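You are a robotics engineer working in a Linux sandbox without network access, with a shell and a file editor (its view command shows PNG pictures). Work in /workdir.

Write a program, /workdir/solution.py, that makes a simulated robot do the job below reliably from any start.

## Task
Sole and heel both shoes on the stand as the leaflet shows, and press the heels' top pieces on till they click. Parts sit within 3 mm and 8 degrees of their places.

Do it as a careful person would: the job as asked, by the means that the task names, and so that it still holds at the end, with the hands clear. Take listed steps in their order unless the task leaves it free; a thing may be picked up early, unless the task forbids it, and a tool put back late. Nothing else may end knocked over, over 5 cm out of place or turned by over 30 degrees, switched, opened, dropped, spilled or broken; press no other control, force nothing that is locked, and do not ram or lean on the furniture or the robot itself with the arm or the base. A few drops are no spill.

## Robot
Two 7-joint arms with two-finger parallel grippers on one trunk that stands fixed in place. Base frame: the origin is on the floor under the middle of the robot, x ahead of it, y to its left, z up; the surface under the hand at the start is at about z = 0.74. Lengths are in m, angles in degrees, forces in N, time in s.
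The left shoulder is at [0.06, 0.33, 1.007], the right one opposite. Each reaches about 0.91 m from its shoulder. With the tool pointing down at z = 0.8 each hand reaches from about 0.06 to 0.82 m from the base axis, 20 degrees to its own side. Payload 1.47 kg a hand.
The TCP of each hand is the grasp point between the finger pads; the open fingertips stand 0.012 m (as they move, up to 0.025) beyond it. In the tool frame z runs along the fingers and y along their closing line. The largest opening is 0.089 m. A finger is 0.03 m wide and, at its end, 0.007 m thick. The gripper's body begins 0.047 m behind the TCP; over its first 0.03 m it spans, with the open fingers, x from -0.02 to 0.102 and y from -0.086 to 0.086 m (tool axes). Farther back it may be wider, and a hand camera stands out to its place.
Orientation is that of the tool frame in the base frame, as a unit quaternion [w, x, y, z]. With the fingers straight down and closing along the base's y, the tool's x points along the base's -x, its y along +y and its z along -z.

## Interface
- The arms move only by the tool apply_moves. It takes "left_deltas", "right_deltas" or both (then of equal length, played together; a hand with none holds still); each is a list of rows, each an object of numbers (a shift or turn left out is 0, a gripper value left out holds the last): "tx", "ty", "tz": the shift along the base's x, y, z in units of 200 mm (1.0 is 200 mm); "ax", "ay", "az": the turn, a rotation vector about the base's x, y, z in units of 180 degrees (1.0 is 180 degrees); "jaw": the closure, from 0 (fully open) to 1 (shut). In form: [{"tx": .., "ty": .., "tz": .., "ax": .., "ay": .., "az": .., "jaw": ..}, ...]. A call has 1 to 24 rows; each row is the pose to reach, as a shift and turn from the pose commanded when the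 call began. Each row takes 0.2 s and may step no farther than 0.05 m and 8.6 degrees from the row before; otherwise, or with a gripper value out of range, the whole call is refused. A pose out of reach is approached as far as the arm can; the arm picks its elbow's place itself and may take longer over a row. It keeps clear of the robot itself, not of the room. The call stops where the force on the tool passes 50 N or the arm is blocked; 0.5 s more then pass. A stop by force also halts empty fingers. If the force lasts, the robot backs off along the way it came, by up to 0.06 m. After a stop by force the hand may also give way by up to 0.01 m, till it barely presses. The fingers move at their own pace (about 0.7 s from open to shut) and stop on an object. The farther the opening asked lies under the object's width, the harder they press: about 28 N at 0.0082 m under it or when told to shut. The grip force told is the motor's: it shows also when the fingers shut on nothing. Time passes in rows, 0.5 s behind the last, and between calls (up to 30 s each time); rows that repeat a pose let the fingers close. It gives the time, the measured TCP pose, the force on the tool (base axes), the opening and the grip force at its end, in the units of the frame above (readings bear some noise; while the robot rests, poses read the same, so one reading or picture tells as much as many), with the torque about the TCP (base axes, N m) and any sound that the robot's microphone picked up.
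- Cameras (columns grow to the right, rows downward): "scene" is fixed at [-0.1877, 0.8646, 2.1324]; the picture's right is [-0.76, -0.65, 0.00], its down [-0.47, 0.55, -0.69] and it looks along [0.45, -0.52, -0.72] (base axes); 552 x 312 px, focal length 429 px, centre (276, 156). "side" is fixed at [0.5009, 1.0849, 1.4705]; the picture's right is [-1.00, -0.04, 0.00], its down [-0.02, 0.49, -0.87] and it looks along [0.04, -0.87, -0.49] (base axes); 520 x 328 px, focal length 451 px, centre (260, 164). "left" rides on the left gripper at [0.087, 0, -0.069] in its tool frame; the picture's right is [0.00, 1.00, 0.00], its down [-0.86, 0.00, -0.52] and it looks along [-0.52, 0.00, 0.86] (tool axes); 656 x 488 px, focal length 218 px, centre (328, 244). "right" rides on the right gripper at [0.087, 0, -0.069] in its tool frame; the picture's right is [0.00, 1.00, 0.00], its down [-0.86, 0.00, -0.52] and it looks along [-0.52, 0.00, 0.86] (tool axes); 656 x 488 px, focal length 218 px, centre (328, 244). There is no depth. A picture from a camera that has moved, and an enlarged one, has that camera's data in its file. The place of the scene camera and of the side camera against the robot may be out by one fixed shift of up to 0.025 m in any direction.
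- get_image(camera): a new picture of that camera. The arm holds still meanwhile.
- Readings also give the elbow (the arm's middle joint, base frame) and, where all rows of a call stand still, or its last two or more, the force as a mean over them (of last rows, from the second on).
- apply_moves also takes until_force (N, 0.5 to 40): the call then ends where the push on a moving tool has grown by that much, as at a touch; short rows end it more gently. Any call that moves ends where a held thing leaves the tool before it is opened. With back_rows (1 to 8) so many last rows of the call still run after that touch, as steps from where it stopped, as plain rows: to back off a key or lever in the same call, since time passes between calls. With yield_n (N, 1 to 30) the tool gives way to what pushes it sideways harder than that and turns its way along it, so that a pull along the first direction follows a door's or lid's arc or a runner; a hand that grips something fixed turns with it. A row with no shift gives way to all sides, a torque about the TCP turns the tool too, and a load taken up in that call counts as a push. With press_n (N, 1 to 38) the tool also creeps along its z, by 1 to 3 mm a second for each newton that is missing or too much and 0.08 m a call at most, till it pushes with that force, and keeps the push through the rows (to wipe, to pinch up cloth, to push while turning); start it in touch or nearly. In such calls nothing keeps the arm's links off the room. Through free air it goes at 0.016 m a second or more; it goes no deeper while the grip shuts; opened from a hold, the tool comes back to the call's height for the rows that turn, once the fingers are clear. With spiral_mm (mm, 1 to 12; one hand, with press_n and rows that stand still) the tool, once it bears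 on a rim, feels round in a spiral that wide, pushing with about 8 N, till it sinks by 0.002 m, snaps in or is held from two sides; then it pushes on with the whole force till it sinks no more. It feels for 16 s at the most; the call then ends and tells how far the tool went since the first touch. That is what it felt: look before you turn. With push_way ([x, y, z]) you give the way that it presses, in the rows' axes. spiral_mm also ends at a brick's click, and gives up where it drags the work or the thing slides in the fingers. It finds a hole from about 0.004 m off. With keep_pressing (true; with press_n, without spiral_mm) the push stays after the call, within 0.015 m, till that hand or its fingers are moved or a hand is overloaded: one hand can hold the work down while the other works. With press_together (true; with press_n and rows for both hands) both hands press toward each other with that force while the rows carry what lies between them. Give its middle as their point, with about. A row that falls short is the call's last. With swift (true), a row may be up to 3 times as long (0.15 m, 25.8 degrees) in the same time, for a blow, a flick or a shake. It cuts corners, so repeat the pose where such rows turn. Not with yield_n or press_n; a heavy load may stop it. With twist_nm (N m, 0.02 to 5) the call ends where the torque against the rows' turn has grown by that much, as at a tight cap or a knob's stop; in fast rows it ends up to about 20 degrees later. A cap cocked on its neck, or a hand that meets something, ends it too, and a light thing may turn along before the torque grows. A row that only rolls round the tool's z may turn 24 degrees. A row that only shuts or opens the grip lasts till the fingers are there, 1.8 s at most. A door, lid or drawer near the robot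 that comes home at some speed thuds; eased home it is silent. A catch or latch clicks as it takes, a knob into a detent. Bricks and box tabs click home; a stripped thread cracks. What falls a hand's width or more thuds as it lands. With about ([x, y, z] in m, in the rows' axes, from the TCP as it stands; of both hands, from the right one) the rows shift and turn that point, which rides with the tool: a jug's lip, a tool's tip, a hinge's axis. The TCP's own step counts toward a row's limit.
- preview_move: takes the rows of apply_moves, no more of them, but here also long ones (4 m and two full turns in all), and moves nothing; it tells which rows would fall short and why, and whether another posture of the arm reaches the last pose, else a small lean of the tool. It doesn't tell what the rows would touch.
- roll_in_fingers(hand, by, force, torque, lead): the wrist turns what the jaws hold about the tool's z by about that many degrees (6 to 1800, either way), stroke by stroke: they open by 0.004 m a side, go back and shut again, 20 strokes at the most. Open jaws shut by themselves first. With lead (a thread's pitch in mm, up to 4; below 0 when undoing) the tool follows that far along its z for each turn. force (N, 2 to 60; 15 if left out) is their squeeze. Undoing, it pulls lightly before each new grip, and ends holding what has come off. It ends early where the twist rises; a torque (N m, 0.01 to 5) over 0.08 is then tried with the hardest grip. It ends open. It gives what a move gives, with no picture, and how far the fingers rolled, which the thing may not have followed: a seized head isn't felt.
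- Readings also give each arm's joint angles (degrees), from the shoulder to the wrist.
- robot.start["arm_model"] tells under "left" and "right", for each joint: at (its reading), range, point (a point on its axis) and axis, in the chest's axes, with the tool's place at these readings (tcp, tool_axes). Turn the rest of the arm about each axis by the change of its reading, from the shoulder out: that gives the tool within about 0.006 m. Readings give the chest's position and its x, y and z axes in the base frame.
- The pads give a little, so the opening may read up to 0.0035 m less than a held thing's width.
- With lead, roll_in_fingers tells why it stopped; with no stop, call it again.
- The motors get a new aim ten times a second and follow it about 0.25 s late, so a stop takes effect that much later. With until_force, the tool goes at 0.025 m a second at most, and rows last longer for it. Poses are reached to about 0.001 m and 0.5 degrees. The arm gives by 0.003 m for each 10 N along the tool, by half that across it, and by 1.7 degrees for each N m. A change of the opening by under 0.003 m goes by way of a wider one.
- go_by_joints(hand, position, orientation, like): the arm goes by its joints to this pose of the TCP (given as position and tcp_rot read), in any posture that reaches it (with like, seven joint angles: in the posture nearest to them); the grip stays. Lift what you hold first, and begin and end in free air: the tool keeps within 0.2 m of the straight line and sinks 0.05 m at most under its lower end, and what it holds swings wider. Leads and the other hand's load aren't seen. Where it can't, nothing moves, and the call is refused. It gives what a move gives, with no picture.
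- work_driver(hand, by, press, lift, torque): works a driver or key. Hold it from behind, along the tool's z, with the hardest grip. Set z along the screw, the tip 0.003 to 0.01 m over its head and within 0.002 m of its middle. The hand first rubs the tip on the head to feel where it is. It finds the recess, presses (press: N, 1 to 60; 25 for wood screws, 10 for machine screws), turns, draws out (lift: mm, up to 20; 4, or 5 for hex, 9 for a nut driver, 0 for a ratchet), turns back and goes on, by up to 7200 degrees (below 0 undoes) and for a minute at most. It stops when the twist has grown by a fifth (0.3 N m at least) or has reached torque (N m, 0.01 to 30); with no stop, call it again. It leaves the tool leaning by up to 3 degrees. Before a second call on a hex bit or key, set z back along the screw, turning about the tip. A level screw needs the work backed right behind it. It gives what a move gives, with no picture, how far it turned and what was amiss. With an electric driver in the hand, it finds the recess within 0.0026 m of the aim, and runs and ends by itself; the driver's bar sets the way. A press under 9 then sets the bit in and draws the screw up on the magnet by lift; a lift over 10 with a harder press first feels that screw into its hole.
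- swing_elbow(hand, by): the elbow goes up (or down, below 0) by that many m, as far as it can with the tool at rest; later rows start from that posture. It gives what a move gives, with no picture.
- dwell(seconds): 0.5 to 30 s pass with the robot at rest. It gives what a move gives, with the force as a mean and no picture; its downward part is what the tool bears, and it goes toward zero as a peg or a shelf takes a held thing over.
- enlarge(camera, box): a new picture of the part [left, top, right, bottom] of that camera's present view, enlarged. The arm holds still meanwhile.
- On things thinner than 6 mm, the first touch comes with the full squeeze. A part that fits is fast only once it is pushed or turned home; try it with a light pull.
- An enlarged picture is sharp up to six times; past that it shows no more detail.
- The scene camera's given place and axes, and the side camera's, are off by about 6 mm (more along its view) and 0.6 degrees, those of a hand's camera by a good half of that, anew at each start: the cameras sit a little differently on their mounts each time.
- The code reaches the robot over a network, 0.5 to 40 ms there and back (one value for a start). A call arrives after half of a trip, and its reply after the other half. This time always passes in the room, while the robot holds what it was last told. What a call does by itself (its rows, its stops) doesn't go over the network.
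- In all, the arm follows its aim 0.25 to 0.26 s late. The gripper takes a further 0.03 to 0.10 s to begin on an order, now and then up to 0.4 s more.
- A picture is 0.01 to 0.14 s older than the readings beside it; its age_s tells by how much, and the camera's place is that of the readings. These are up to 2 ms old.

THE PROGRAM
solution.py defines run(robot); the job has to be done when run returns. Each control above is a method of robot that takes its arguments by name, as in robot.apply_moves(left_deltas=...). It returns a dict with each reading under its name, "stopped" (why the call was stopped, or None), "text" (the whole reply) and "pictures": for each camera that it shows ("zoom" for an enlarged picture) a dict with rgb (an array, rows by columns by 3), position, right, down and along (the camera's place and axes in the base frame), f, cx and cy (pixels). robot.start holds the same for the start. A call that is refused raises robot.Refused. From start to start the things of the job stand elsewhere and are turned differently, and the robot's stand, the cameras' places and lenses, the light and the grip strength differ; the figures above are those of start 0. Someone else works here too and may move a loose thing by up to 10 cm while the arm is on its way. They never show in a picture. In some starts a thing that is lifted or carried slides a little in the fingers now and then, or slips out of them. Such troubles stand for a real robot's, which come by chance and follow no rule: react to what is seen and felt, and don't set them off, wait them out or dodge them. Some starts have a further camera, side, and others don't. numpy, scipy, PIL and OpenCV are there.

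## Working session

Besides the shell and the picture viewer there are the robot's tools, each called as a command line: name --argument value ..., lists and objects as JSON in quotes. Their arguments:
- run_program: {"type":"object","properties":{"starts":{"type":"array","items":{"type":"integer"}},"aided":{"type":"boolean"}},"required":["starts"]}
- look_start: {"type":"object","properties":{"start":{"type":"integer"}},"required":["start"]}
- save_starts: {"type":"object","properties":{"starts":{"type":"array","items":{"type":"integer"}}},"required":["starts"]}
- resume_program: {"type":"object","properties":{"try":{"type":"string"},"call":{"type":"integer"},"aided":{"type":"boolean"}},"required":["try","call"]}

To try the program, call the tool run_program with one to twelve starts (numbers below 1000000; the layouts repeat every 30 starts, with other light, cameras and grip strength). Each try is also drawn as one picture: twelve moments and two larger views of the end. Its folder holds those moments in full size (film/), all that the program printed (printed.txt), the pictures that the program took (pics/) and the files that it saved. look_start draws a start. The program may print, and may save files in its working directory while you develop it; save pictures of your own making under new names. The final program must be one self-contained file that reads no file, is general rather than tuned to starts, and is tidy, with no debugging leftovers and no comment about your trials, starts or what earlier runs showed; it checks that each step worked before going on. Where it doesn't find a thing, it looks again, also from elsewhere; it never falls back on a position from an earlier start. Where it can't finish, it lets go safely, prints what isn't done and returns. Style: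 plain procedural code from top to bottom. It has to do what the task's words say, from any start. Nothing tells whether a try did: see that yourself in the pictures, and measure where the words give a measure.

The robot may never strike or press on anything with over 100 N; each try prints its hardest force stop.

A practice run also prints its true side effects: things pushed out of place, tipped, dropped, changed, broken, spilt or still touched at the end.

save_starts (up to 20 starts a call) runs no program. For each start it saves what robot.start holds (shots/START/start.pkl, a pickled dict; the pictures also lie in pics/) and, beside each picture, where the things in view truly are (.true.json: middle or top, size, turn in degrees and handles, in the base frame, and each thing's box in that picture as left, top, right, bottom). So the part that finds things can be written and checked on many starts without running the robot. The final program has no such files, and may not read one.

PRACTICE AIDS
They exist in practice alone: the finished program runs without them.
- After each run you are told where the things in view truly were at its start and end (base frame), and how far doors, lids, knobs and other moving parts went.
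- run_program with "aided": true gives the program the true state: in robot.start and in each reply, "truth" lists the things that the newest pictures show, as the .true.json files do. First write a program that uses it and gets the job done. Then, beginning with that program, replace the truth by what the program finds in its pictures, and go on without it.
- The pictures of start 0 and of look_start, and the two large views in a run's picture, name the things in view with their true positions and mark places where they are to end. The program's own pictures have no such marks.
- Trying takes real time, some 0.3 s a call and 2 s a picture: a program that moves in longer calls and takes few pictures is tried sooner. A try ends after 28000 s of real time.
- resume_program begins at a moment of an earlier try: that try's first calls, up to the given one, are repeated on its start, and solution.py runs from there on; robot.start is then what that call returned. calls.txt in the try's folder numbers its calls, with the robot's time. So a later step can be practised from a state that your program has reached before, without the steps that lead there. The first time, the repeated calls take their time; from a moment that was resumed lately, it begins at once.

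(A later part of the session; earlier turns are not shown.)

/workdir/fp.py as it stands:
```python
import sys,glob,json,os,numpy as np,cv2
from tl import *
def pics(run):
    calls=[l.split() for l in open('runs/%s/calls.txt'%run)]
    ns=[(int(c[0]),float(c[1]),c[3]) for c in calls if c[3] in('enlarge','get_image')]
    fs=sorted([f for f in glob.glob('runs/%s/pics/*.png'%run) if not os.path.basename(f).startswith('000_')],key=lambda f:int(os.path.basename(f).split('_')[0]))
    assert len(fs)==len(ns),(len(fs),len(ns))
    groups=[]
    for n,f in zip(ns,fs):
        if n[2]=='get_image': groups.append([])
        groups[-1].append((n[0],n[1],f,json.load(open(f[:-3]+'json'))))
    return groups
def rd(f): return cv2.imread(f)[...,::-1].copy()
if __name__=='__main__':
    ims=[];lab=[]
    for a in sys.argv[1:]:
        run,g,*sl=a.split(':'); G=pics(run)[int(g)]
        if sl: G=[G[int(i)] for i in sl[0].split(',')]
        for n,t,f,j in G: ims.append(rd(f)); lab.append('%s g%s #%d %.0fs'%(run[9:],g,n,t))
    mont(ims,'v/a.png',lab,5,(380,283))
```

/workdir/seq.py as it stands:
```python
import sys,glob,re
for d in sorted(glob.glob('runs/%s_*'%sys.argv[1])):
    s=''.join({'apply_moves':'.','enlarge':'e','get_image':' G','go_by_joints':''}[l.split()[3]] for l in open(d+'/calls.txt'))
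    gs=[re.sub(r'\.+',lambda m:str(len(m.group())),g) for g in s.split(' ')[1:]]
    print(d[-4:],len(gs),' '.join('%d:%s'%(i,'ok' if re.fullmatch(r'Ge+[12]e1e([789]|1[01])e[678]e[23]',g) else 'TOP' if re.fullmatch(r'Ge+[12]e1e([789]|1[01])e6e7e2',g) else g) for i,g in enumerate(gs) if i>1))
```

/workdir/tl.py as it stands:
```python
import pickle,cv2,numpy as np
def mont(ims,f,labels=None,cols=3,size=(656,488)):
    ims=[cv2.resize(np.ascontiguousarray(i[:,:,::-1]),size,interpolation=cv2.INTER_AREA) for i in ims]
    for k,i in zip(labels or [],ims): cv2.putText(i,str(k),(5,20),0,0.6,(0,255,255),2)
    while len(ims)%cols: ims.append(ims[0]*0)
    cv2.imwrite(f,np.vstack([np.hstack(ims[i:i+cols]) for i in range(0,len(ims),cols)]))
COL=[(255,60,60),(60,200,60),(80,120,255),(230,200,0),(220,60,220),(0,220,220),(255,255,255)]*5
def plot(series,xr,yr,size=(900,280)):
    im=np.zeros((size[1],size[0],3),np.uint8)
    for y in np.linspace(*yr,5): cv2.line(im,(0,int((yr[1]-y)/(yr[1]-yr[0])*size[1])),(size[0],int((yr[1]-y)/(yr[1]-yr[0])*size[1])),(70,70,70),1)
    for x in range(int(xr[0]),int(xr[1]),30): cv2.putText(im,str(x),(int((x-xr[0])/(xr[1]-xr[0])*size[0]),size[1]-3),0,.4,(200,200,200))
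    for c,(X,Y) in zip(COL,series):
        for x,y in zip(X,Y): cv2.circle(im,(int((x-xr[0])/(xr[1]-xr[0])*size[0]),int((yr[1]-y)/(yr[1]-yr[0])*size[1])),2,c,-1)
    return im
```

```bash
cd /workdir && sed -n 560,1231p solution.py | head -c 29000
```

```text
    The leaflet can stand no nearer than the part's points allow.
    """
    half = opening / 2
    corners = np.array([(x, half + 0.008, z) for z in (fingertip_reach(opening), -0.015) for x in (-0.015, 0.015)]
                       + [(x, half + 0.0415, z) for x in (-0.02, 0.02) for z in (-0.045, -0.08)]
                       + [(x, 0.055, z) for x in (-0.04, 0.04) for z in (-0.09, -0.15)]
                       + [(0.10, 0.018, -0.058), (0.12, 0.018, -0.09), (-0.06, 0.025, -0.085)]
                       + [(0.07 * np.cos(a), 0.07 * np.sin(a), -0.25) for a in np.linspace(0, np.pi, 5)])
    corners = carry(tool, np.stack([corners, corners * (1, -1, 1)]))
    leaflet = leaflet_gap(arm, corners) - np.clip(leaflet_gap(arm, part) - 0.004, -0.025, 0)
    x, y, z = carry(np.linalg.inv(stand_of(arm)), corners).T
    length, flank = np.array(SOLE[:18]).T * MM
    beside = np.abs(y) - SHOE_SPACING / 2 - np.maximum(-np.interp(x, length, flank), 0.034)
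    shoes = np.max([beside, length[0] - 0.005 - x, x - length[-1], z - SHOE_HEIGHT - PIN_HEIGHT, 0.035 - z], axis=0)
    return min(leaflet, y.min() - WALL_Y, z[4:].min() - 0.023), shoes.min()


def jaw_for(opening):
    return float(np.clip(1 - opening / FULL_OPENING, 0, 1))


def row_for(shift, turn=(0, 0, 0)):
    return dict(zip(("tx", "ty", "tz", "ax", "ay", "az"), np.r_[np.divide(shift, 0.2), np.divide(turn, 180)].tolist()))


def move(arm, goal, opening=None, speed=0.15, rest=1, force=None):
    """One straight move, then rest rows of standing still; with force it ends at a touch.

    Rows count from the commanded pose, which arm["aim"] follows. Gives why it was stopped, or None.
    """
    start = arm["aim"]
    shift = goal[:3, 3] - start[:3, 3]
    turn = Rotation.from_matrix(goal[:3, :3] @ start[:3, :3].T).as_rotvec(degrees=True)
    count = int(min(max(np.linalg.norm(shift) / (0.2 * speed), np.linalg.norm(turn) / 5.5) + 2, 21))
    shares = np.arange(1, count + 1) / count
    shares = np.r_[shares if force else shares ** 2 * (3 - 2 * shares), np.ones(rest)]
    rows = [row_for(share * shift, share * turn) for share in shares]
    if opening is not None:
        rows[0]["jaw"] = jaw_for(opening)
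    stopped = play(arm, rows, **({"until_force": force} if force else {}))["stopped"]
    if stopped:
        left = np.clip((goal - tool_of(arm))[:3, 3] @ shift / (shift @ shift + 1e-12), 0, 1)
        goal = nudged(goal, left * difference(goal, start))
    error = difference(goal, tool_of(arm))
    strayed = np.linalg.norm(error[:3]) > 0.004 or np.linalg.norm(error[3:]) > np.radians(2)
    arm["aim"] = nudged(goal, error * (1 if strayed or (stopped and not force) else 0.3))
    return stopped


def rise(arm, height, opening=None):
    return move(arm, shifted(arm["aim"], z=height), opening, speed=0.05)


def settle(arm, goal, tolerance):
    """Comes down on the goal anew till the tool is this near it along x, y and z (mm), or touches."""
    for attempt in range(5):
        if attempt:
            move(arm, shifted(goal, z=0.004), speed=0.05, rest=0)
        stopped = move(arm, goal, speed=0.012, force=4)
        error = (tool_of(arm) - goal)[:3, 3] / MM
        if stopped or (np.abs(error) < tolerance).all():
            break
    return np.linalg.norm(error) < 3


def set_fingers(arm, opening):
    play(arm, [{"jaw": jaw_for(opening)}] * 2)


def change_posture(arm, goal, joints):
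    """Goes to the goal by the joints, into the posture nearest to these. Gives why it was stopped, or None."""
    x, y, z, w = Rotation.from_matrix(goal[:3, :3]).as_quat().tolist()
    stopped = command(arm, "go_by_joints", hand=arm["hand"], position=goal[:3, 3].tolist(),
                      orientation=[w, x, y, z], like=list(map(float, joints)))["stopped"]
    arm["aim"] = tool_of(arm) if stopped else goal
    return stopped


def mind_elbow(arm, goal):
    """Twists the upper arm so that the elbow won't swing outward, to the wall, on the way to the goal.

    The upper arm leans back when the hand is near and forward when it is far, so the shoulder has
    to turn a little outward in the first case and a little inward in the second.
    """
    x, y, _ = np.transpose([wrist_of(arm, tool) for tool in (arm["aim"], goal)])
    inward = np.degrees(np.arctan2(-arm["side"] * y, x))
    swing = np.interp(np.hypot(x, y).min(), (0.32, 0.48), (-6, 14))
    joints = np.array(read(arm, "joint angles"))
    excess = joints[2] - (inward.max() if swing < 4 else inward.min()) + swing
    room = arm["shoulder"][1] + min(y.min(), 0.1) / 2 - stand_of(arm)[1, 3] - WALL_Y
    wrist_flipped = abs(joints[4]) > 90
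    if wrist_flipped:
        joints[4:] = 0, 50, wrapped(joints[4] + joints[6])
    if wrist_flipped or abs(excess) > np.interp(room, (0.16, 0.25), (6, 25)):
        change_posture(arm, tool_of(arm), joints + (excess, 0, -excess, 0, 0, 0, 0))


def stops_between(first, last):
    """Poses that divide a long way into short legs, with the camera passing on the far side."""
    ends = np.array([np.r_[tool[:3, 3], yaw_of(tool), np.degrees(np.arcsin(tool[2, 0]))] for tool in (first, last)])
    change = ends[1] - ends[0]
    legs = 1 + int(max(np.linalg.norm(change[:3]) / 0.22, abs(change[3]) / 60))
    return [pointing(stop[:3], *stop[3:]) for stop in np.linspace(*ends, legs + 1)[1:-1]]


def travel(arm, goal, opening=None):
    """Goes to the goal by way of a height at which the hand and its load clear the heel pins.

    Fingers close on leaving and open on arriving, so that the hand is at its narrowest on the way.
    Gives why it was stopped, or None.
    """
    start = arm["aim"]
    widening = 0 if opening is None else opening - read(arm, "grip_width")
    if np.abs(difference(start, goal)).max() < 0.005 and abs(widening) < 0.003:
        return None
    height = arm["shoe"][2, 3] + PIN_HEIGHT + 0.055
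    stops = [goal]
    if np.linalg.norm(goal[:2, 3] - start[:2, 3]) > 0.04 or abs(yaw_of(goal) - yaw_of(start)) > 25:
        first, last = (end if end[2, 3] > height - 0.005 else within_reach(arm, shifted(end, z=height - end[2, 3]))
                       for end in (start, goal))
        stops = [first] * (first is not start) + stops_between(first, last) + [last] * (last is not goal) + stops
    for stop in stops:
        if arm["aim"][2, 3] > height - 0.01:
            mind_elbow(arm, stop)
        stopped = move(arm, stop, opening if stop is stops[-1 if widening > 0 else 0] else None,
                       rest=3 if stop is goal else 0)
        if stopped:
            return stopped
    return None


def turn_camera_ahead(arm):
    """Rolls the hand so that its camera is on the far side, where the wrist joint has most room."""
    sense = np.sign(arm["robot"].start["arm_model"][arm["hand"]]["axis"][6][2])
    turn = min(-yaw_of(tool_of(arm)) + np.array([-360, 0, 360]),
               key=lambda angle: abs(read(arm, "joint angles")[6] + sense * angle))
    count = int(abs(turn) / 18) + 1
    play(arm, [row_for((0, 0, 0), (0, 0, turn * (i + 1) / count)) for i in range(count)])
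    arm["aim"] = tool_of(arm)


def stand_off(arm, spot=PART_LOOKOUTS[0]):
    """Goes to look over the table from one of the lookouts."""
    position = (spot[0], arm["shoe"][1, 3] + spot[1] * arm["side"], arm["shoe"][2, 3] + 0.18)
    travel(arm, within_reach(arm, pointing(position, lean=20)), FULL_OPENING)


def fingertips_on(arm, spot, opening=0.0):
    """The tool's pose with its fingertips on a spot, leaning no more than its reach asks."""
    for lean in range(0, 36, 5):
        tool = spot @ pointing((0, 0, 0), lean=lean) @ pose((0.015 if lean else 0, 0, -fingertip_reach(opening)))
        if stretch(arm, shifted(tool, z=0.05)) < EASY_STRETCH:
            break
    return tool


def touch(arm, tool, opening=0.0):
    """Lowers the fingertips gently till they meet something within a few mm of this pose."""
    return (not travel(arm, shifted(tool, z=0.035), opening) and not move(arm, shifted(tool, z=0.007), speed=0.05)
            and bool(move(arm, shifted(tool, z=-0.007), speed=0.005, force=3)))


# ---------------------------------------------------------------- looking

def look(arm, points=None, margin=0.0):
    """A picture from the hand's camera, enlarged round the given points if there are any."""
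    hand, whole = arm["hand"], arm["robot"].start["pictures"][arm["hand"]]
    if points is None:
        picture = command(arm, "get_image", camera=hand)["pictures"][hand]
    else:
        size = np.array(whole["rgb"].shape[1::-1])
        view = {"camera": tool_of(arm) @ arm["camera"], "f": whole["f"], "centre": (whole["cx"], whole["cy"])}
        pixels, depth = project(view, arm["mount"], points)
        border = (margin * whole["f"] / depth)[:, None]
        low, high = (pixels - border).min(0).clip(0, size), (pixels + border).max(0).clip(0, size)
        half = size * np.clip(((high - low) / size).max(), 0.2, 0.95) / 2
        middle = np.clip((low + high) / 2, half, size - half)
        box = np.round(np.r_[middle - half, middle + half]).astype(int).tolist()
        picture = command(arm, "enlarge", camera=hand, box=box)["pictures"]["zoom"]
    return make_view(picture, arm["camera"], read(arm, "grip_width"), arm["gains"])


def look_at(arm, shape, placed, margin):
    return look(arm, carry(placed, shape["rim"]), margin)


def best_fit(arm, view, shape, guesses, leeway):
    """The best of the fits from these guesses, with a near and a far reach; the first are favoured."""
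    best = (guesses[0], 0.0)
    for guess in guesses:
        for reaches in ((2, 2, 1.5, 1, 1, 0.7), (5, 4, 3, 2, 1.5, 1, 0.7)):
            placed, _, (share,) = fit([view], arm["mount"], shape, guess, reaches, leeway)
            if share > best[1] + 0.02:
                best = (placed, share)
            if best[1] > 0.93:
                return best
    return best


def refine(arm, view, shape, guess, colour_limit):
    """The pose near the guess that fits best, level or tilted, and the share of the outline it explains."""
    level = pose(guess[:3, 3], yaw_of(guess))
    placed, share = best_fit(arm, view, shape, [level], (20, 20, 20, 0.05, 0.05, 30))
    if share < 0.9:
        guesses = [guess] + [level @ pose(pitch=a, roll=b) for a, b in ((15, 0), (-15, 0), (0, 15), (0, -15))]
        tilted, tilted_share = best_fit(arm, view, shape, guesses, (20, 20, 20, 15, 15, 30))
        if tilted_share > share + 0.1:
            placed, share = tilted, tilted_share
    _, tints = face_tints(view, arm["mount"], shape, placed)
    coloured = tints is not None and colour_misfit(np.median(tints, axis=0), shape["name"]) < colour_limit
    return placed, share if coloured else 0.0


def measure(arm, shape, guess, margin, colour_limit=1.1):
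    """A close look at a thing that lies within the margin of the guess.

    A wide margin is searched, as is any margin round the top piece, whose tread has many edges.
    Gives a sighting: the share of the outline that was seen, the face that is up, and its pose.
    """
    view, best = look_at(arm, shape, guess, margin), (0.0, shape, guess)
    for face in (shape, shape["underside"]) if "underside" in shape else (shape,):
        likely = [guess] if margin < 0.02 else []
        if not likely or shape["name"] == "top piece":
            likely += candidates(view, arm["mount"], face, guess[2, 3], guess[:2, 3], 0.02, 0.02)
        for rough in likely:
            if best[0] < (0.65 if shape["name"] in ("shoe", "outsole") else 0.9):
                placed, share = refine(arm, view, face, rough, colour_limit)
                best = max(best, (share, face, placed), key=share_of)
    return best


def share_of(sighting):
    return sighting[0]


def search(arm, shape, areas, enough, misled=()):
    """The best sighting of the thing in these areas. Those at places that misled before count less."""
    view, tried, best = look(arm), [], (0.0, shape, None)
    for area in areas:
        for guess in candidates(view, arm["mount"], shape, *area) if best[0] < enough else []:
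            spot = carry(guess, shape["rim"]).mean(0)
            if best[0] < enough and all(np.linalg.norm(spot - other) > 0.02 for other in tried):
                tried.append(spot)
                share, face, placed = measure(arm, shape, guess, 0.025)
                share -= 0.15 * sum(np.linalg.norm((placed - other)[:2, 3]) < 0.02 for other in misled)
                best = max(best, (share, face, placed), key=share_of)
    return best


def find_shoe(arm):
    """Finds this hand's shoe, and the camera's true place on the hand from several views of it."""
    shoe = arm["shapes"]["shoe"]
    for spot in SHOE_LOOKOUTS:
        stand_off(arm, spot)
        areas = [(arm["shoe"][2, 3] + z, arm["shoe"][:2, 3], 0.25, 0.25) for z in (0, 0.02, -0.02)]
        share, _, placed = search(arm, shoe, areas, 0.5)
        if share < 0.5:
            continue
        placed, views = pose(placed[:3, 3], yaw_of(placed)), []
        for x, height, yaw, lean in CALIBRATION_VIEWS:
            move(arm, within_reach(arm, placed @ pointing((x, 0, height), yaw, lean)), rest=3)
            views.append(look_at(arm, shoe, placed, 0.015))
        placed, mount, shares = fit(views, arm["mount"], shoe, placed, (8, 8, 5, 3, 2, 1),
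                                    (20, 20, 20, 0.03, 0.03, 30), calibrate=True)
        # Pictures leave the height least sure, so it is felt on the floor of the recess.
        tool = fingertips_on(arm, placed @ pose((0.13, 0, -RECESS_DEPTH)))
        if sorted(shares)[1] > 0.55 and touch(arm, tool):
            placed = shifted(placed, z=(tool_of(arm) - tool)[2, 3])
            arm["shoe"], arm["mount"], shares = fit(views, mount, shoe, placed, (2, 1, 1, 0.7),
                                                    (20, 20, 0.01, 0.03, 0.03, 30), calibrate=True)
            return True
    return False


def find_part(arm, shape, lookouts, misled):
    """Looks for a part on this hand's side of the table, before the stand and on its shoe. Gives the best sighting."""
    x, y, z = arm["shoe"][:3, 3] + (0, 0, shape["thickness"])
    table = [(z - SHOE_HEIGHT + rest, (x + 0.03, y + 0.25 * arm["side"]), 0.38, 0.35) for rest in (0.012, 0.0, 0.024)]
    front = [(z - SHOE_HEIGHT + rest, free_spot(arm, shape)[:2], 0.16, 0.16) for rest in (0.0, 0.012)]
    shoe = [(z + rest, (x + 0.085, y), 0.13, 0.045) for rest in (0.005, 0.025, 0.045)]
    best = (0.0, shape, None)
    for areas, spot in ([(table, spot) for spot in lookouts] + [(front, PART_LOOKOUTS[-1])]
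                        + [(shoe, spot) for spot in SHOE_LOOKOUTS]):
        if best[0] < 0.72:
            stand_off(arm, spot)
            best = max(best, search(arm, shape, areas, 0.72, misled), key=share_of)
    if shape["name"] == "shank" and best[0] and abs(yaw_of(best[2])) > 90:
        return best[0], shape, best[2] @ pose(yaw=180)
    return best


# ---------------------------------------------------------------- picking

def tool_on(shape, placed, grip):
    """The tool's pose for a grip on a part at this pose.

    A grip is its number, a half turn or none, the lean, and whether the hand tilts with the part.
    """
    number, turn, lean, tilts = grip
    frame, width = shape["grips"][number]
    frame = placed @ frame
    if not tilts:
        frame = pose(frame[:3, 3] - (0, 0, abs(frame[2, 1]) * width / 2), yaw_of(frame))
    slant = np.sin(np.radians(lean))
    tips = pointing((0.025 * slant, 0, 0.015 * abs(slant) - shape["grip_depth"]), lean=lean)
    return frame @ pose(yaw=turn) @ tips @ pose((0, 0, -fingertip_reach(width)))


def opening_for(shape, grip):
    return min(shape["grips"][grip[0]][1] + 0.012, FULL_OPENING)


def stretch_at_seat(arm, shape, grip):
    return stretch(arm, shifted(tool_on(shape, arm["shoe"] @ shape["seat"], grip), z=0.04))


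def can_fit(arm, shape, placed, grip):
    """Whether a part that is taken so can go straight to the shoe."""
    return (grip[:2] == (0, 0) and grip[2] >= (20 if shape["name"] == "cork filler" else -10) and grip[2] < 40
            and not shape["upside_down"] and slope_of(placed) < 6 and stretch_at_seat(arm, shape, grip) < FULL_STRETCH)


def choose_grip(arm, shape, placed, failed):
    """The best grip that is within reach and keeps the hand clear of the room, or None."""
    costs, rim = {}, carry(placed, shape["rim"])
    tilts = (False, True) if slope_of(placed) > 6 else (False,)
    for grip in itertools.product(range(len(shape["grips"])), (0, 180), range(-30, 52, 2), tilts):
        tool, direct = tool_on(shape, placed, grip), can_fit(arm, shape, placed, grip)
        need = max(stretch(arm, backed(tool, 0.02)), stretch_at_seat(arm, shape, grip) if direct else 0)
        to_wall = (arm["shoulder"] + wrist_of(arm, tool) - stand_of(arm)[:3, 3])[1] - WALL_Y
        if abs(yaw_of(tool)) > 110 or need > FULL_STRETCH or to_wall < 0.1 * grip[3]:
            continue
        if to_wall < 0.2 and wrist_bend(arm, tool) < -4:
            continue
        way = [tool] + [shifted(backed(tool, back), z=z) for back, z in ((0.03, 0), (0.07, 0), (0.07, 0.06))]
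        room, shoes = np.min([clearance(arm, stop, opening_for(shape, grip), rim) for stop in way], axis=0)
        gap = room if placed[2, 3] > arm["shoe"][2, 3] - 0.01 else min(room, shoes)
        if gap > -0.002:
            costs[grip] = (12 * sum(other[::3] == grip[::3] for other in failed) - 10 * direct - 5 * grip[3] + grip[0]
                           + 300 * max(need - EASY_STRETCH, 0) + 200 * max(0.015 - gap, 0)
                           + abs(grip[2]) / 20 + abs(yaw_of(tool)) / 90)
    return min(costs, key=costs.get, default=None)


def is_holding(arm):
    return read(arm, "grip_width") > 0.004 and read(arm, "finger_force") > 5


def close_in(arm, shape, face, placed, grip):
    """Brings the open hand just over the part in two steps, looking each time. Gives the last sighting.

    The hand's shadow dulls the part's colour, so that counts less the nearer the hand is.
    """
    best = (0.0, face, placed)
    if not travel(arm, within_reach(arm, backed(tool_on(face, placed, grip), 0.068)), opening_for(face, grip)):
        best = measure(arm, shape, placed, 0.015, colour_limit=1.4)
    share, face, seen = best
    if share < 0.6 or np.linalg.norm((seen - placed)[:2, 3]) > 0.02:
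        return 0.0, face, placed
    stopped = move(arm, backed(tool_on(face, seen, grip), 0.02), rest=3)
    share, _, nearer = measure(arm, shape, seen, 0.008, colour_limit=2.0)
    if stopped or share < 0.4 or np.linalg.norm((nearer - seen)[:2, 3]) > 0.005:
        move(arm, within_reach(arm, backed(tool_on(face, seen, grip), 0.068)))
        return 0.0, face, placed
    return (share, face, nearer) if share > 0.6 else best


def reach_down(arm, shape, goal):
    """Lowers the open fingers to a grip. Tells whether they got beside the part, not onto something."""
    above = backed(goal, 0)
    if arm["aim"][2, 3] < above[2, 3] or not move(arm, above, speed=0.025, force=4):
        settle(arm, goal, (2, 2, 0.8 if shape["name"] in STEPS[:2] else 1.2))
    return (tool_of(arm) - goal)[2, 3] < shape["grip_depth"] - 0.002


def make_room(arm, shape, placed, grip):
    """Opens the fingers from just over the part's face, so that they nudge close neighbours aside."""
    width, goal = shape["grips"][grip[0]][1], tool_on(shape, placed, grip)
    rise(arm, 0.012)
    for opening in np.linspace(width - 0.016, width + 0.009, 3).clip(0):
        set_fingers(arm, opening)
        height = shape["grip_depth"] + 0.003 + fingertip_reach(opening) - fingertip_reach(width)
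        move(arm, shifted(goal, *placed[:3, 2] * height), speed=0.02, force=4)


def pick(arm, shape, placed, grip):
    """Takes up the part under the hand. Gives the tool's pose at the grip, or None if that failed."""
    width, goal = shape["grips"][grip[0]][1], tool_on(shape, placed, grip)
    beside = reach_down(arm, shape, goal)
    if not beside and (grip[3] or slope_of(placed) < 6):
        make_room(arm, shape, placed, grip)
        beside = reach_down(arm, shape, goal)
    if beside:
        play(arm, [{"jaw": jaw_for(width - squeeze)} for squeeze in (0.002, 0.011, 0.011)])
    tool = tool_of(arm)
    tolerance = 0.0015 if can_fit(arm, shape, placed, grip) else 0.004
    gripped = is_holding(arm) and abs(read(arm, "grip_width") - width) < tolerance
    if not gripped:
        set_fingers(arm, opening_for(shape, grip))
    rise(arm, 0.012)
    # A part that lies under a shoe's flank has to come out sideways before it can go up.
    x, y, z = carry(np.linalg.inv(stand_of(arm)) @ placed, shape["rim"]).T
    overlap = 0.115 - np.min(np.abs(y), where=(x > -0.045) & (z < 0.08), initial=0.115)
    outward = gripped * overlap * np.sign(y.mean())
    if outward:
        move(arm, shifted(arm["aim"], y=outward, z=0.015), speed=0.05)
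    move(arm, within_reach(arm, shifted(backed(tool, 0.068), y=outward)), rest=0)
    return tool if gripped else None


def free_spot(arm, shape):
    """Where this part can be laid on the bare table, before the stand."""
    return carry(stand_of(arm), np.array([-max(0.19, 0.075 + shape["rim"][:, 0].max()), 0.02 * arm["side"], 0]))


def lay_aside(arm, shape, grip):
    """Lays the held part on the bare table: pointing ahead, or crosswise if it is to be turned over."""
    offset = yaw_of(tool_on(shape, pose(), grip))
    yaw = min((wrapped(offset + end) for end in ((90, -90) if shape["upside_down"] else (0,))), key=abs)
    goal = tool_on(shape, pose(free_spot(arm, shape), np.clip(yaw, -95, 95) - offset), grip)
    goal = shifted(goal, z=free_spot(arm, shape)[2] - lowest_fingertip(goal, read(arm, "grip_width")))
    travel(arm, shifted(goal, z=0.04))
    if is_holding(arm):
        move(arm, goal, speed=0.02, force=4)
        set_fingers(arm, read(arm, "grip_width") + 0.02)
        rise(arm, 0.03)


def turning_grip(arm, shape, placed):
    """The grip to turn a part over with, if it lies upside down and crosswise on the bare table."""
    if shape["upside_down"] and np.linalg.norm((placed[:3, 3] - free_spot(arm, shape))[:2]) < 0.03:
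        for turn in (0, 180):
            if abs(wrapped(yaw_of(placed) + turn + 90 * arm["side"])) < 25:
                return 0, turn, -36, False
    return None


def turn_over(arm, shape):
    """Swings the held part past upright, low over the table, and lets it topple onto its other face."""
    goal = pointing(free_spot(arm, shape) + (0, 0, 0.048), -90 * arm["side"], 76)
    if not change_posture(arm, shifted(goal, z=0.06), TURNING_POSTURE):
        move(arm, goal, speed=0.025, force=4)
        set_fingers(arm, FULL_OPENING)
        move(arm, backed(arm["aim"], 0.05), speed=0.05)
        move(arm, pointing(arm["aim"][:3, 3] + (0, 0, 0.12), yaw_of(goal), 20))


def stroke_across(arm, standing, middle):
    """The tool's poses before and after a push across a standing part, toward the middle if there is room."""
    inward = 1 if (middle - standing[:3, 3]) @ standing[:3, 1] > 0 else -1
    for way, lean, yaw in itertools.product((inward, -inward), (0, 15, 30), (0, 50, -50)):
        tool = pointing(standing[:3, 3], yaw, lean) @ pose((0, 0, -fingertip_reach(0) - 0.003))
        start, end = (shifted(tool, *way * distance * standing[:3, 1]) for distance in (-0.04, 0.02))
        if all(min(clearance(arm, stop, 0, standing[:3, 3])) > 0.005 and stretch(arm, stop) < FULL_STRETCH
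               and wrist_bend(arm, stop) > 0 for stop in (start, end, shifted(start, z=0.04), shifted(end, z=0.04))):
            return start, end
    return None


def push_over(arm, shape):
    """Looks for the part standing on its edge, and tips it onto a face with the shut fingertips."""
    views, middle = [], carry(stand_of(arm), np.array([0.07, 0.25 * arm["side"], 0.035]))
    for spot in PART_LOOKOUTS[::-1]:
        stand_off(arm, spot)
        views.append(look(arm))
    places = standing_places(views, arm["mount"], shape, middle, 0.33)
    for start, end in filter(None, (stroke_across(arm, standing, middle) for standing in places)):
        if not (travel(arm, shifted(start, z=0.04), 0) or move(arm, start, speed=0.025, force=3)):
            move(arm, end, speed=0.025, force=3)
        rise(arm, 0.04)


# ---------------------------------------------------------------- placing

def lowest_fingertip(tool, opening):
    reach = fingertip_reach(opening)
    return carry(tool, np.array([(x, y * opening, reach) for x in (-0.015, 0.015) for y in (-0.5, 0.5)]))[:, 2].min()


def centred(shape, held):
    """The same hold, but square and midway between the pads, where the closing fingers push a part."""
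    frame = shape["grips"][0][0]
    x, _, z = (held @ frame)[:3, 3]
    return pose((x, 0, z), 0, np.degrees(np.arctan2(-held[2, 0], held[0, 0])), 180) @ np.linalg.inv(frame)


def see_in_hand(arm, shape, held):
    """Measures how the part sits in the fingers. Gives None if it isn't seen there."""
    tool, square = tool_of(arm), centred(shape, held)
    view = look_at(arm, shape, tool @ held, 0.015)
    near = [tool @ pose((x, 0, 0)) @ square for x in (0, -0.002, -0.004, 0.003)] + [tool @ held]
    placed, share = best_fit(arm, view, shape, near, (8, 5, 4, 3, 3, 8))
    if share < 0.8:
        slid = [tool @ pose((x, 0, z), pitch=pitch) @ square
                for x, z in ((0, 0), (-0.008, 0), (0.008, 0), (0, 0.006)) for pitch in (0, -12, 12)]
        placed, share = best_fit(arm, view, shape, [placed] + slid, (10, 5, 8, 5, 10, 8))
    return np.linalg.inv(tool) @ placed if share > 0.6 else None


def entry_heights(shape):
    """How far over its seat the part's underside meets the pins, the pegs or the welt."""
    underside = shape["seat"][2, 3] - shape["thickness"]
    tips = {"shank": [PEG_HEIGHT], "cork filler": [0.0], "outsole": [PIN_HEIGHT, PEG_HEIGHT]}
    return [tip - underside for tip in tips.get(shape["name"], [PIN_HEIGHT])]


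def lower(arm, shape, goal):
    """Lowers the held part over its pins or into its recess. Tells whether it went in."""
    last = max(arm["shoe"][2, 3] + 0.0005 - lowest_fingertip(goal, read(arm, "grip_width")), -0.001)
    for entry in entry_heights(shape):
        if move(arm, shifted(goal, z=max(entry, last) + 0.004), speed=0.02, force=6):
            return False
        if shape["name"] == "cork filler":
            return settle(arm, shifted(goal, z=last), (0.9, 0.45, 0.8)) and is_holding(arm)
        stopped = move(arm, shifted(goal, z=max(entry - 0.007, last)), speed=0.006, force=6)
        if not is_holding(arm) or (stopped and (tool_of(arm) - goal)[2, 3] > max(entry - 0.0035, last + 0.0025)):
            return False
    if (arm["aim"] - goal)[2, 3] > last + 0.0015:
        move(arm, shifted(goal, z=last), speed=0.015, force=10)
    return True


def place(arm, shape, held):
    """Carries the held part to the shoe and lets it go once it has gone in."""
    seat = arm["shoe"] @ shape["seat"]
    for _ in range(5):
        stopped = travel(arm, shifted(seat @ np.linalg.inv(held), z=entry_heights(shape)[0] + 0.015))
        seen = see_in_hand(arm, shape, held) if is_holding(arm) else None
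        if seen is None or slope_of(seat @ np.linalg.inv(seen)) < 135:
            return
        moved, held = np.abs(difference(held, seen) / np.repeat([0.004, 0.07], 3)).max() > 1, seen
        if not moved and not stopped and lower(arm, shape, seat @ np.linalg.inv(held)):
            set_fingers(arm, read(arm, "grip_width") + 0.012)
            rise(arm, 0.02)
            return


def inspect(arm, shape):
    """The pose of the part on the shoe, or None if it isn't seen there from two heights."""
    seat = arm["shoe"] @ shape["seat"]
    for more in (0, 0.04):
        height = max(0.04, PIN_HEIGHT + 0.015 - shape["seat"][2, 3]) + more
        travel(arm, within_reach(arm, shifted(fingertips_on(arm, seat), z=height)))
        set_fingers(arm, FULL_OPENING)
        share, face, placed = measure(arm, shape, seat, 0.012)
        if share > 0.6 and face is shape:
            return placed
    return None


def is_seated(arm, shape, placed):
    seat = arm["shoe"] @ shape["seat"]
    errors = carry(placed, shape["rim"]) - carry(seat, shape["rim"])
    return np.linalg.norm((placed - seat)[:2, 3]) < 0.0025 and np.abs(errors[:, 2]).max() < 0.002


def ease_in(arm, shape, placed):
    """Helps a part down that hangs: the cork is pushed off the rim, others are pressed lightly."""
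    seat = arm["shoe"] @ shape["seat"]
    if shape["name"] == "cork filler":
        downhill = np.r_[placed[:2, 2], 0] / (np.linalg.norm(placed[:2, 2]) + 1e-9)
        rim = carry(placed, shape["rim"])
        edge = np.r_[rim[np.argmin(rim @ downhill), :2], seat[2, 3] + 0.0015]
        start = fingertips_on(arm, pose(edge - 0.014 * downhill, yaw_of(arm["shoe"])))
        travel(arm, shifted(start, z=0.02), 0)
        if settle(arm, start, (2, 2, 0.6)):
            move(arm, shifted(start, *(0.017 * downhill)), speed=0.008, force=4)
    else:
        opening = 0.022
        spot = pose(placed[:3, 3], yaw_of(a
```

View /workdir/v/a.png

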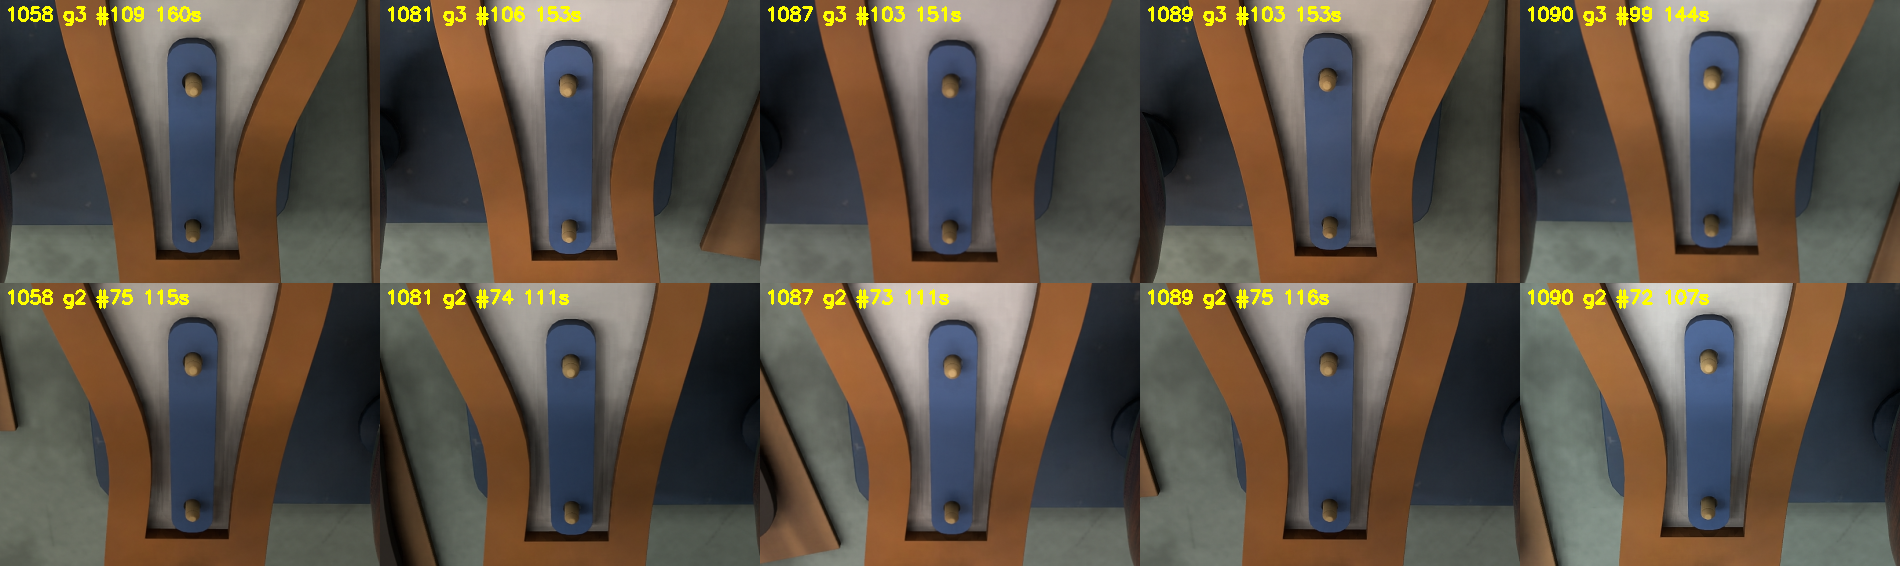

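```bash
cd /workdir && python3 fp.py 046_start1092:13 046_start1092:26 046_start1092:27 046_start1092:28:0,-1 046_start1092:29:0,-1 046_start1087:8:-1 046_start1087:9:0,1 && echo ok; python3 - <<'E'
import glob,re
for d in sorted(glob.glob('runs/046_*')):
    s=''.join({'apply_moves':'.','enlarge':'e','get_image':' G','go_by_joints':''}[l.split()[3]] for l in open(d+'/calls.txt'))
    gs=[re.sub(r'\.+',lambda m:str(len(m.group())),g) for g in s.split(' ')[1:]]
    if d[-4:] in('1058','1087','1089','1094'): print(d[-4:],' '.join('%d:%s'%x for x in enumerate(gs)))
E
```

```text
ok
1058 0:Ge1e1e1e1e1e1e7 1:Ge1e1e1e1e1e1e6 2:Ge2e1e9e6e3 3:Ge2e1e11e3e6e3 4:Ge2e1e9e6e3 5:Ge2e1e9e8e3 6:Geee1 7:Ge2e1e8e8e3 8:Gee1 9:Ge2e1e8e4e8e3 10:Ge2e1e9e7e3 11:Ge2e1e9e7e3 12:Ge2e1e9e7e3 13:Ge2e1e9e7e3 14:Ge1e1e9e7e3 15:Ge2e1e9e3e7e3 16:Ge2e1e9e7e2 17:Ge2e1e9e7e2 18:Ge2e1e9e6e7e2 19:Ge2e1e9e6e7e2
1087 0:Ge1e1e1e1e1e1e7 1:Ge1e1e1e1e1e1e6 2:Ge2e1e9e6e3 3:Ge2e1e9e6e3 4:Ge2e1e9e6e3 5:Ge2e1e9e6e3 6:Gee1 7:Ge2e1e8e1e8e3 8:Ge2e1e7 9:Ge2e1e8e8e3 10:Ge1e1e9e7e3 11:Ge2e1e9e7e3 12:Ge2e1e9e7e3 13:Ge2e1e9e7e3 14:Ge2e1e9e7e3 15:Ge2e1e9e7e3 16:Ge2e1e9e7e2 17:Ge1e1e9e7e2 18:Ge2e1e9e6e7e2 19:Ge2e1e9e6e7e2
1089 0:Ge1e1e1e1e1e1e7 1:Ge1e1e1e1e1e1e6 2:Ge2e1e9e6e3 3:Ge2e1e9e6e3 4:Ge2e1e9e6e3 5:Ge2e1e9e6e3 6:Geee1 7:Ge2e1e8e4e8e3 8:Geee1 9:Ge1 10:Ge2e1e8e8e3 11:Ge2e1e9e3e7e3 12:Ge2e1e9e7e3 13:Ge2e1e9e3e3e7e3 14:Ge2e1e9e7e3 15:Ge1e1e9e7e3 16:Ge2e1e9e7e3 17:Ge2e1e9e3e7e2 18:Ge1e1e9e7e2 19:Ge2e1e9e6e7e2 20:Ge2e1e9e6e7e2
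1094 0:Ge1e1e1e1e1e1e7 1:Ge1e1e1e1e1e1e6 2:Ge2e1e9e3e6e3 3:Ge2e1e11e3e6e3 4:Ge2e1e9e8e3 5:Ge2e1e9e6e3 6:Geee1 7:Ge2e1e8e4e8e3 8:Ge2e1e8e9e3 9:Ge2e1e9e7e3 10:Ge2e1e9e7e3 11:Ge3e1e9e7e3 12:Ge2e1e9e7e3 13:Ge1e1e9e7e3 14:Ge2e1e9e7e3 15:Ge2e1e9e7e2 16:Ge1e1e9e7e2 17:Ge2e1e9e6e7e2 18:Ge2e1e11e6e7e2
```

```bash
cd /workdir && sed -n '/^def ease_in/,$p' solution.py
```

```text
def ease_in(arm, shape, placed):
    """Helps a part down that hangs: the cork is pushed off the rim, others are pressed lightly."""
    seat = arm["shoe"] @ shape["seat"]
    if shape["name"] == "cork filler":
        downhill = np.r_[placed[:2, 2], 0] / (np.linalg.norm(placed[:2, 2]) + 1e-9)
        rim = carry(placed, shape["rim"])
        edge = np.r_[rim[np.argmin(rim @ downhill), :2], seat[2, 3] + 0.0015]
        start = fingertips_on(arm, pose(edge - 0.014 * downhill, yaw_of(arm["shoe"])))
        travel(arm, shifted(start, z=0.02), 0)
        if settle(arm, start, (2, 2, 0.6)):
            move(arm, shifted(start, *(0.017 * downhill)), speed=0.008, force=4)
    else:
        opening = 0.022
        spot = pose(placed[:3, 3], yaw_of(arm["shoe"]))
        if shape["name"] == "outsole":
            spot = pose(carry(placed @ np.linalg.inv(shape["seat"]), np.array([0.0, 0, shape["seat"][2, 3]])))
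        if touch(arm, fingertips_on(arm, spot, opening), opening):
            move(arm, shifted(arm["aim"], z=-0.04), speed=0.01, force=8)
    rise(arm, 0.02)


def press_home(arm, placed):
    """Presses on the top piece with the shut fingertips, harder each time till it has clicked."""
    tool = fingertips_on(arm, pose(placed[:3, 3], yaw_of(arm["shoe"])))
    if touch(arm, tool):
        for force in (12, 24, 36):
            play(arm, [{}] * 6, press_n=force, push_way=[0, 0, -1])
            if arm["clicked"]:
                break
        arm["aim"] = tool_of(arm)
    rise(arm, 0.03)


def finish(arm, shape):
    """Checks the part on the shoe and helps it home if need be. Tells whether it is seated."""
    pressed, slack = False, 0.003 if shape["name"] == "top piece" else 0.01
    for helps_left in (3, 2, 1, 0):
        placed = inspect(arm, shape)
        if placed is None or np.linalg.norm((placed - arm["shoe"] @ shape["seat"])[:2, 3]) > slack:
            return False
        if is_seated(arm, shape, placed) and (shape["name"] != "top piece" or (pressed and arm["clicked"])):
            return True
        if helps_left and shape["name"] == "top piece":
            press_home(arm, placed)
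            pressed = True
        elif helps_left:
            ease_in(arm, shape, placed)
    return False


def fit_part(arm, shape):
    """Brings one part to its seat on the shoe. Tells whether it is there.

    A part that lies awkwardly, as after a slip, is first laid on the bare table and taken anew.
    """
    lookouts, misled, failed, pushes_left, arm["clicked"] = PART_LOOKOUTS, [], [], 3, False
    for _ in range(20):
        share, face, placed = find_part(arm, shape, lookouts, misled)
        if pushes_left and share < (0.72 if misled else 0.45):
            push_over(arm, shape)
            misled, pushes_left = [], pushes_left - 1
            continue
        if share < 0.45:
            return False
        turning = turning_grip(arm, face, placed)
        grip = turning or choose_grip(arm, face, placed, failed)
        share, face, placed = close_in(arm, shape, face, placed, grip) if grip else (0, face, placed)
        if not share:
            misled.append(placed)
            continue
        tool = pick(arm, face, placed, grip)
        if tool is None:
            failed.append(grip)
            continue
        misled, failed = [], []
        if is_holding(arm) and can_fit(arm, face, placed, grip):
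            place(arm, shape, np.linalg.inv(tool) @ placed)
            if not is_holding(arm) and finish(arm, shape):
                return True
        lookouts = PART_LOOKOUTS[::-1] if is_holding(arm) else PART_LOOKOUTS
        if is_holding(arm) and turning and face["upside_down"]:
            turn_over(arm, shape)
        if is_holding(arm):
            lay_aside(arm, face, grip)
    return False


def make_arm(robot, hand, reading):
    start = robot.start
    arm = {"robot": robot, "reading": reading, "hand": hand, "side": 1 if hand == "left" else -1,
           "clicked": False, "shapes": make_shapes(hand), "mount": np.zeros(6),
           "gains": white_balance(start["pictures"][hand]),
           "shoe": pose((0.57, 0, TABLE_Z + SHOE_HEIGHT)),
           "shoulder": np.add(start["chest position"], start["arm_model"][hand]["point"][0])}
    arm["aim"] = tool_of(arm)
    arm["camera"] = np.linalg.inv(arm["aim"]) @ camera_of(start["pictures"][hand])
    return arm


def run(robot):
    reading = dict(robot.start)
    arms = [make_arm(robot, hand, reading) for hand in HANDS]
    for arm in arms:
        turn_camera_ahead(arm)
    stand_off(arms[1])
    to_do = [(arm, name) for name in ("shoe",) + STEPS for arm in arms]
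    while to_do:
        arm, name = to_do[0]
        done = find_shoe(arm) if name == "shoe" else fit_part(arm, arm["shapes"][name])
        stand_off(arm)
        if not done:
            print("Not done:", ", ".join(f"{arm['hand']} {name}" for arm, name in to_do))
            return
        to_do.pop(0)
    print("Both shoes are soled and heeled.")
```

View /workdir/v/a.png

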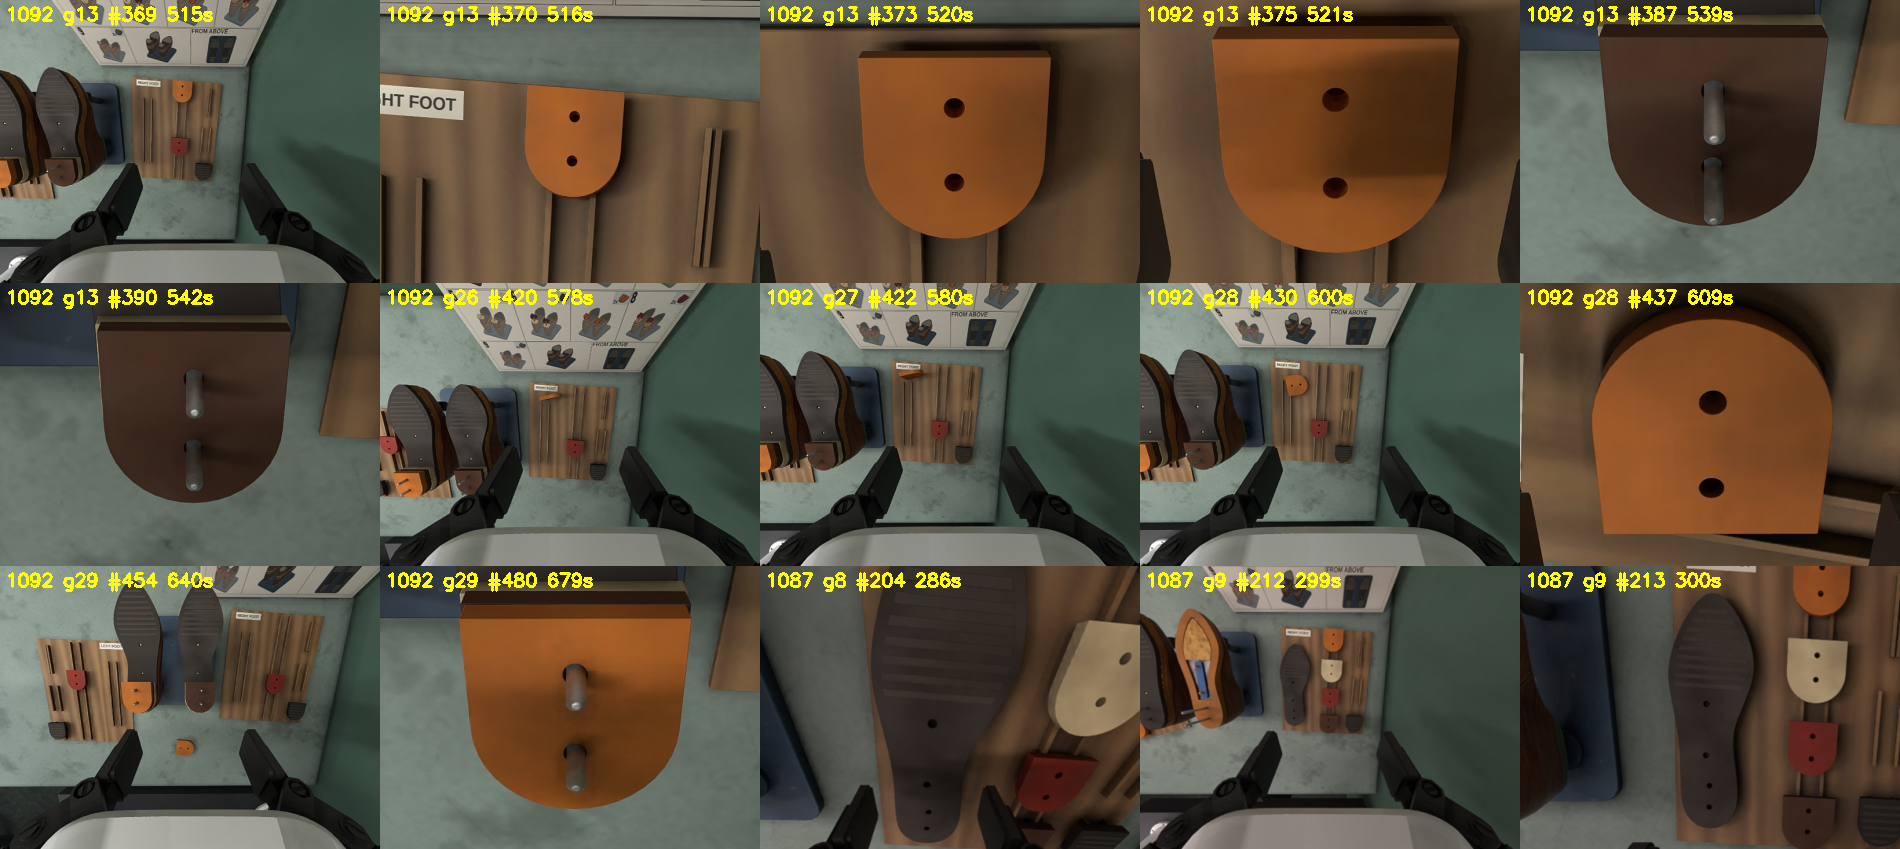

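```bash
cd /workdir && cat mk.sh final.sh; ls -t *.py | head -20; ls runs | tail -30; python3 seq.py 044 | sed 's/ [0-9]*:ok//g' | grep -E '^(1052|1058)'; sed -n '378,392p' runs/044_start1052/calls.txt | cut -c1-150; echo; sed -n '392,408p' runs/044_start1058/calls.txt | cut -c1-150
```

```text
cd /workdir; cat src/a_vision.py src/b_robot.py src/z_dev.py $3 | sed "s/__DROP__/${1:-0}/; s/__PARTS__/${2:-STEPS}/" > solution.py; python3 -c "import ast;ast.parse(open('solution.py').read())"
cd /workdir; cat src/a_vision.py src/b_robot.py | grep -v '^ *note(' > solution.py; python3 -c "import ast;ast.parse(open('solution.py').read())"; cp solution.py src/final_latest.py.bak
t72.py
solution.py
t71.py
t70.py
t69.py
t68.py
t67.py
t66.py
t65.py
t64.py
t63.py
t62.py
t60.py
t61.py
t59.py
t57.py
t58.py
t56.py
seq.py
t55.py
043_start1042
043_start1043
043_start1044
043_start1045
043_start1046
043_start1047
043_start1048
043_start1049
044_start1050
044_start1052
044_start1054
044_start1056
044_start1058
044_start1061
044_start1063
044_start1065
044_start1067
044_start1069
046_start1052
046_start1058
046_start1081
046_start1083
046_start1085
046_start1087
046_start1089
046_start1090
046_start1092
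046_start1094
046_start1096
046_start1098
1052 91 13:Ge2e1e10e2e2 14:Ge3e1e4 15:Ge3e1e4 16:Ge1 17:Ge1 18:Ge1 19:Ge1 20:Ge 21:G1 22:G1 23:G1 24:G1 25:G1 26:G1 27:G1 28:G1 29:G 30:Ge3e1e4 31:Ge3e1e4 32:Ge1 33:Ge1 34:Ge1 35:Ge1 36:Ge 37:G1 38:G1 39:G1 40:G1 41:G1 42:G1 43:G1 44:G1 45:G 46:Ge3e1e4 47:Ge3e1e4 48:Ge1 49:Ge1 50:Ge1 51:Ge1 52:Ge 53:G1 54:G1 55:G1 56:G1 57:G1 58:G1 59:G1 60:G1 61:G 62:Ge3e1e4 63:Ge3e1e4 64:Ge1 65:Ge1 66:Ge1 67:Ge1 68:Ge 69:G1 70:G1 71:G1 72:G3e1e4 73:Ge1 74:Ge1 75:Ge1 76:Ge1 77:Ge 78:G1 79:G1 80:G1 81:G3e1e4 82:Ge1 83:Ge1 84:Ge1 85:Ge1 86:Ge 87:G1 88:G1 89:G1 90:G1
1058 94 6:Geee1 7:Ge2e1e6 9:Geee1 16:Ge2e1e6 17:Ge2 18:Ge 19:Ge1 20:Ge1 21:Ge1 22:Ge1 23:Ge 24:Ge1 25:G1 26:G1 27:G1 28:G1 29:G1 30:G1 31:G1 32:G7 33:Ge 34:Ge 35:Ge1 36:Ge1 37:Ge1 38:Ge1 39:Ge 40:Gee1 41:G1 42:G1 43:G1 44:G1 45:G1 46:G1 47:G1 48:G7 49:Ge 50:Ge 51:Ge1 52:Ge1 53:Ge1 54:Ge1 55:Ge 56:Ge1 57:G1 58:G1 59:G1 60:G1 61:G1 62:G1 63:G1 64:G7 65:Ge 66:Ge 67:Ge1 68:Ge1 69:Ge1 70:Ge1 71:Ge 72:Gee1 73:G1 74:G1 75:G1 76:Ge1 77:Ge1 78:Ge1 79:Ge1 80:Ge 81:Gee1 82:G1 83:G1 84:G1 85:Ge1 86:Ge1 87:Ge1 88:Ge1 89:Ge 90:Gee1 91:G1 92:G1 93:G1
378 548.2 s go_by_joints
379 550.2 s apply_moves
380 551.5 s apply_moves
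381 551.5 s enlarge
382 553.7 s apply_moves
383 554.7 s apply_moves
384 554.7 s enlarge
385 557.1 s apply_moves
386 558.1 s go_by_joints
387 560.5 s apply_moves
388 560.5 s get_image
389 560.7 s enlarge
390 563.8 s apply_moves
391 566.6 s apply_moves
392 568.9 s apply_moves

392 543.8 s enlarge
393 545.6 s apply_moves
394 545.6 s enlarge
395 547.4 s apply_moves
396 549.5 s apply_moves
397 551.0 s apply_moves
398 552.3 s apply_moves
399 553.6 s apply_moves
400 554.6 s apply_moves
401 554.6 s get_image
402 554.8 s enlarge
403 556.4 s apply_moves
404 558.7 s apply_moves
405 558.7 s get_image
406 558.9 s enlarge
407 559.1 s get_image
408 559.3 s enlarge
```

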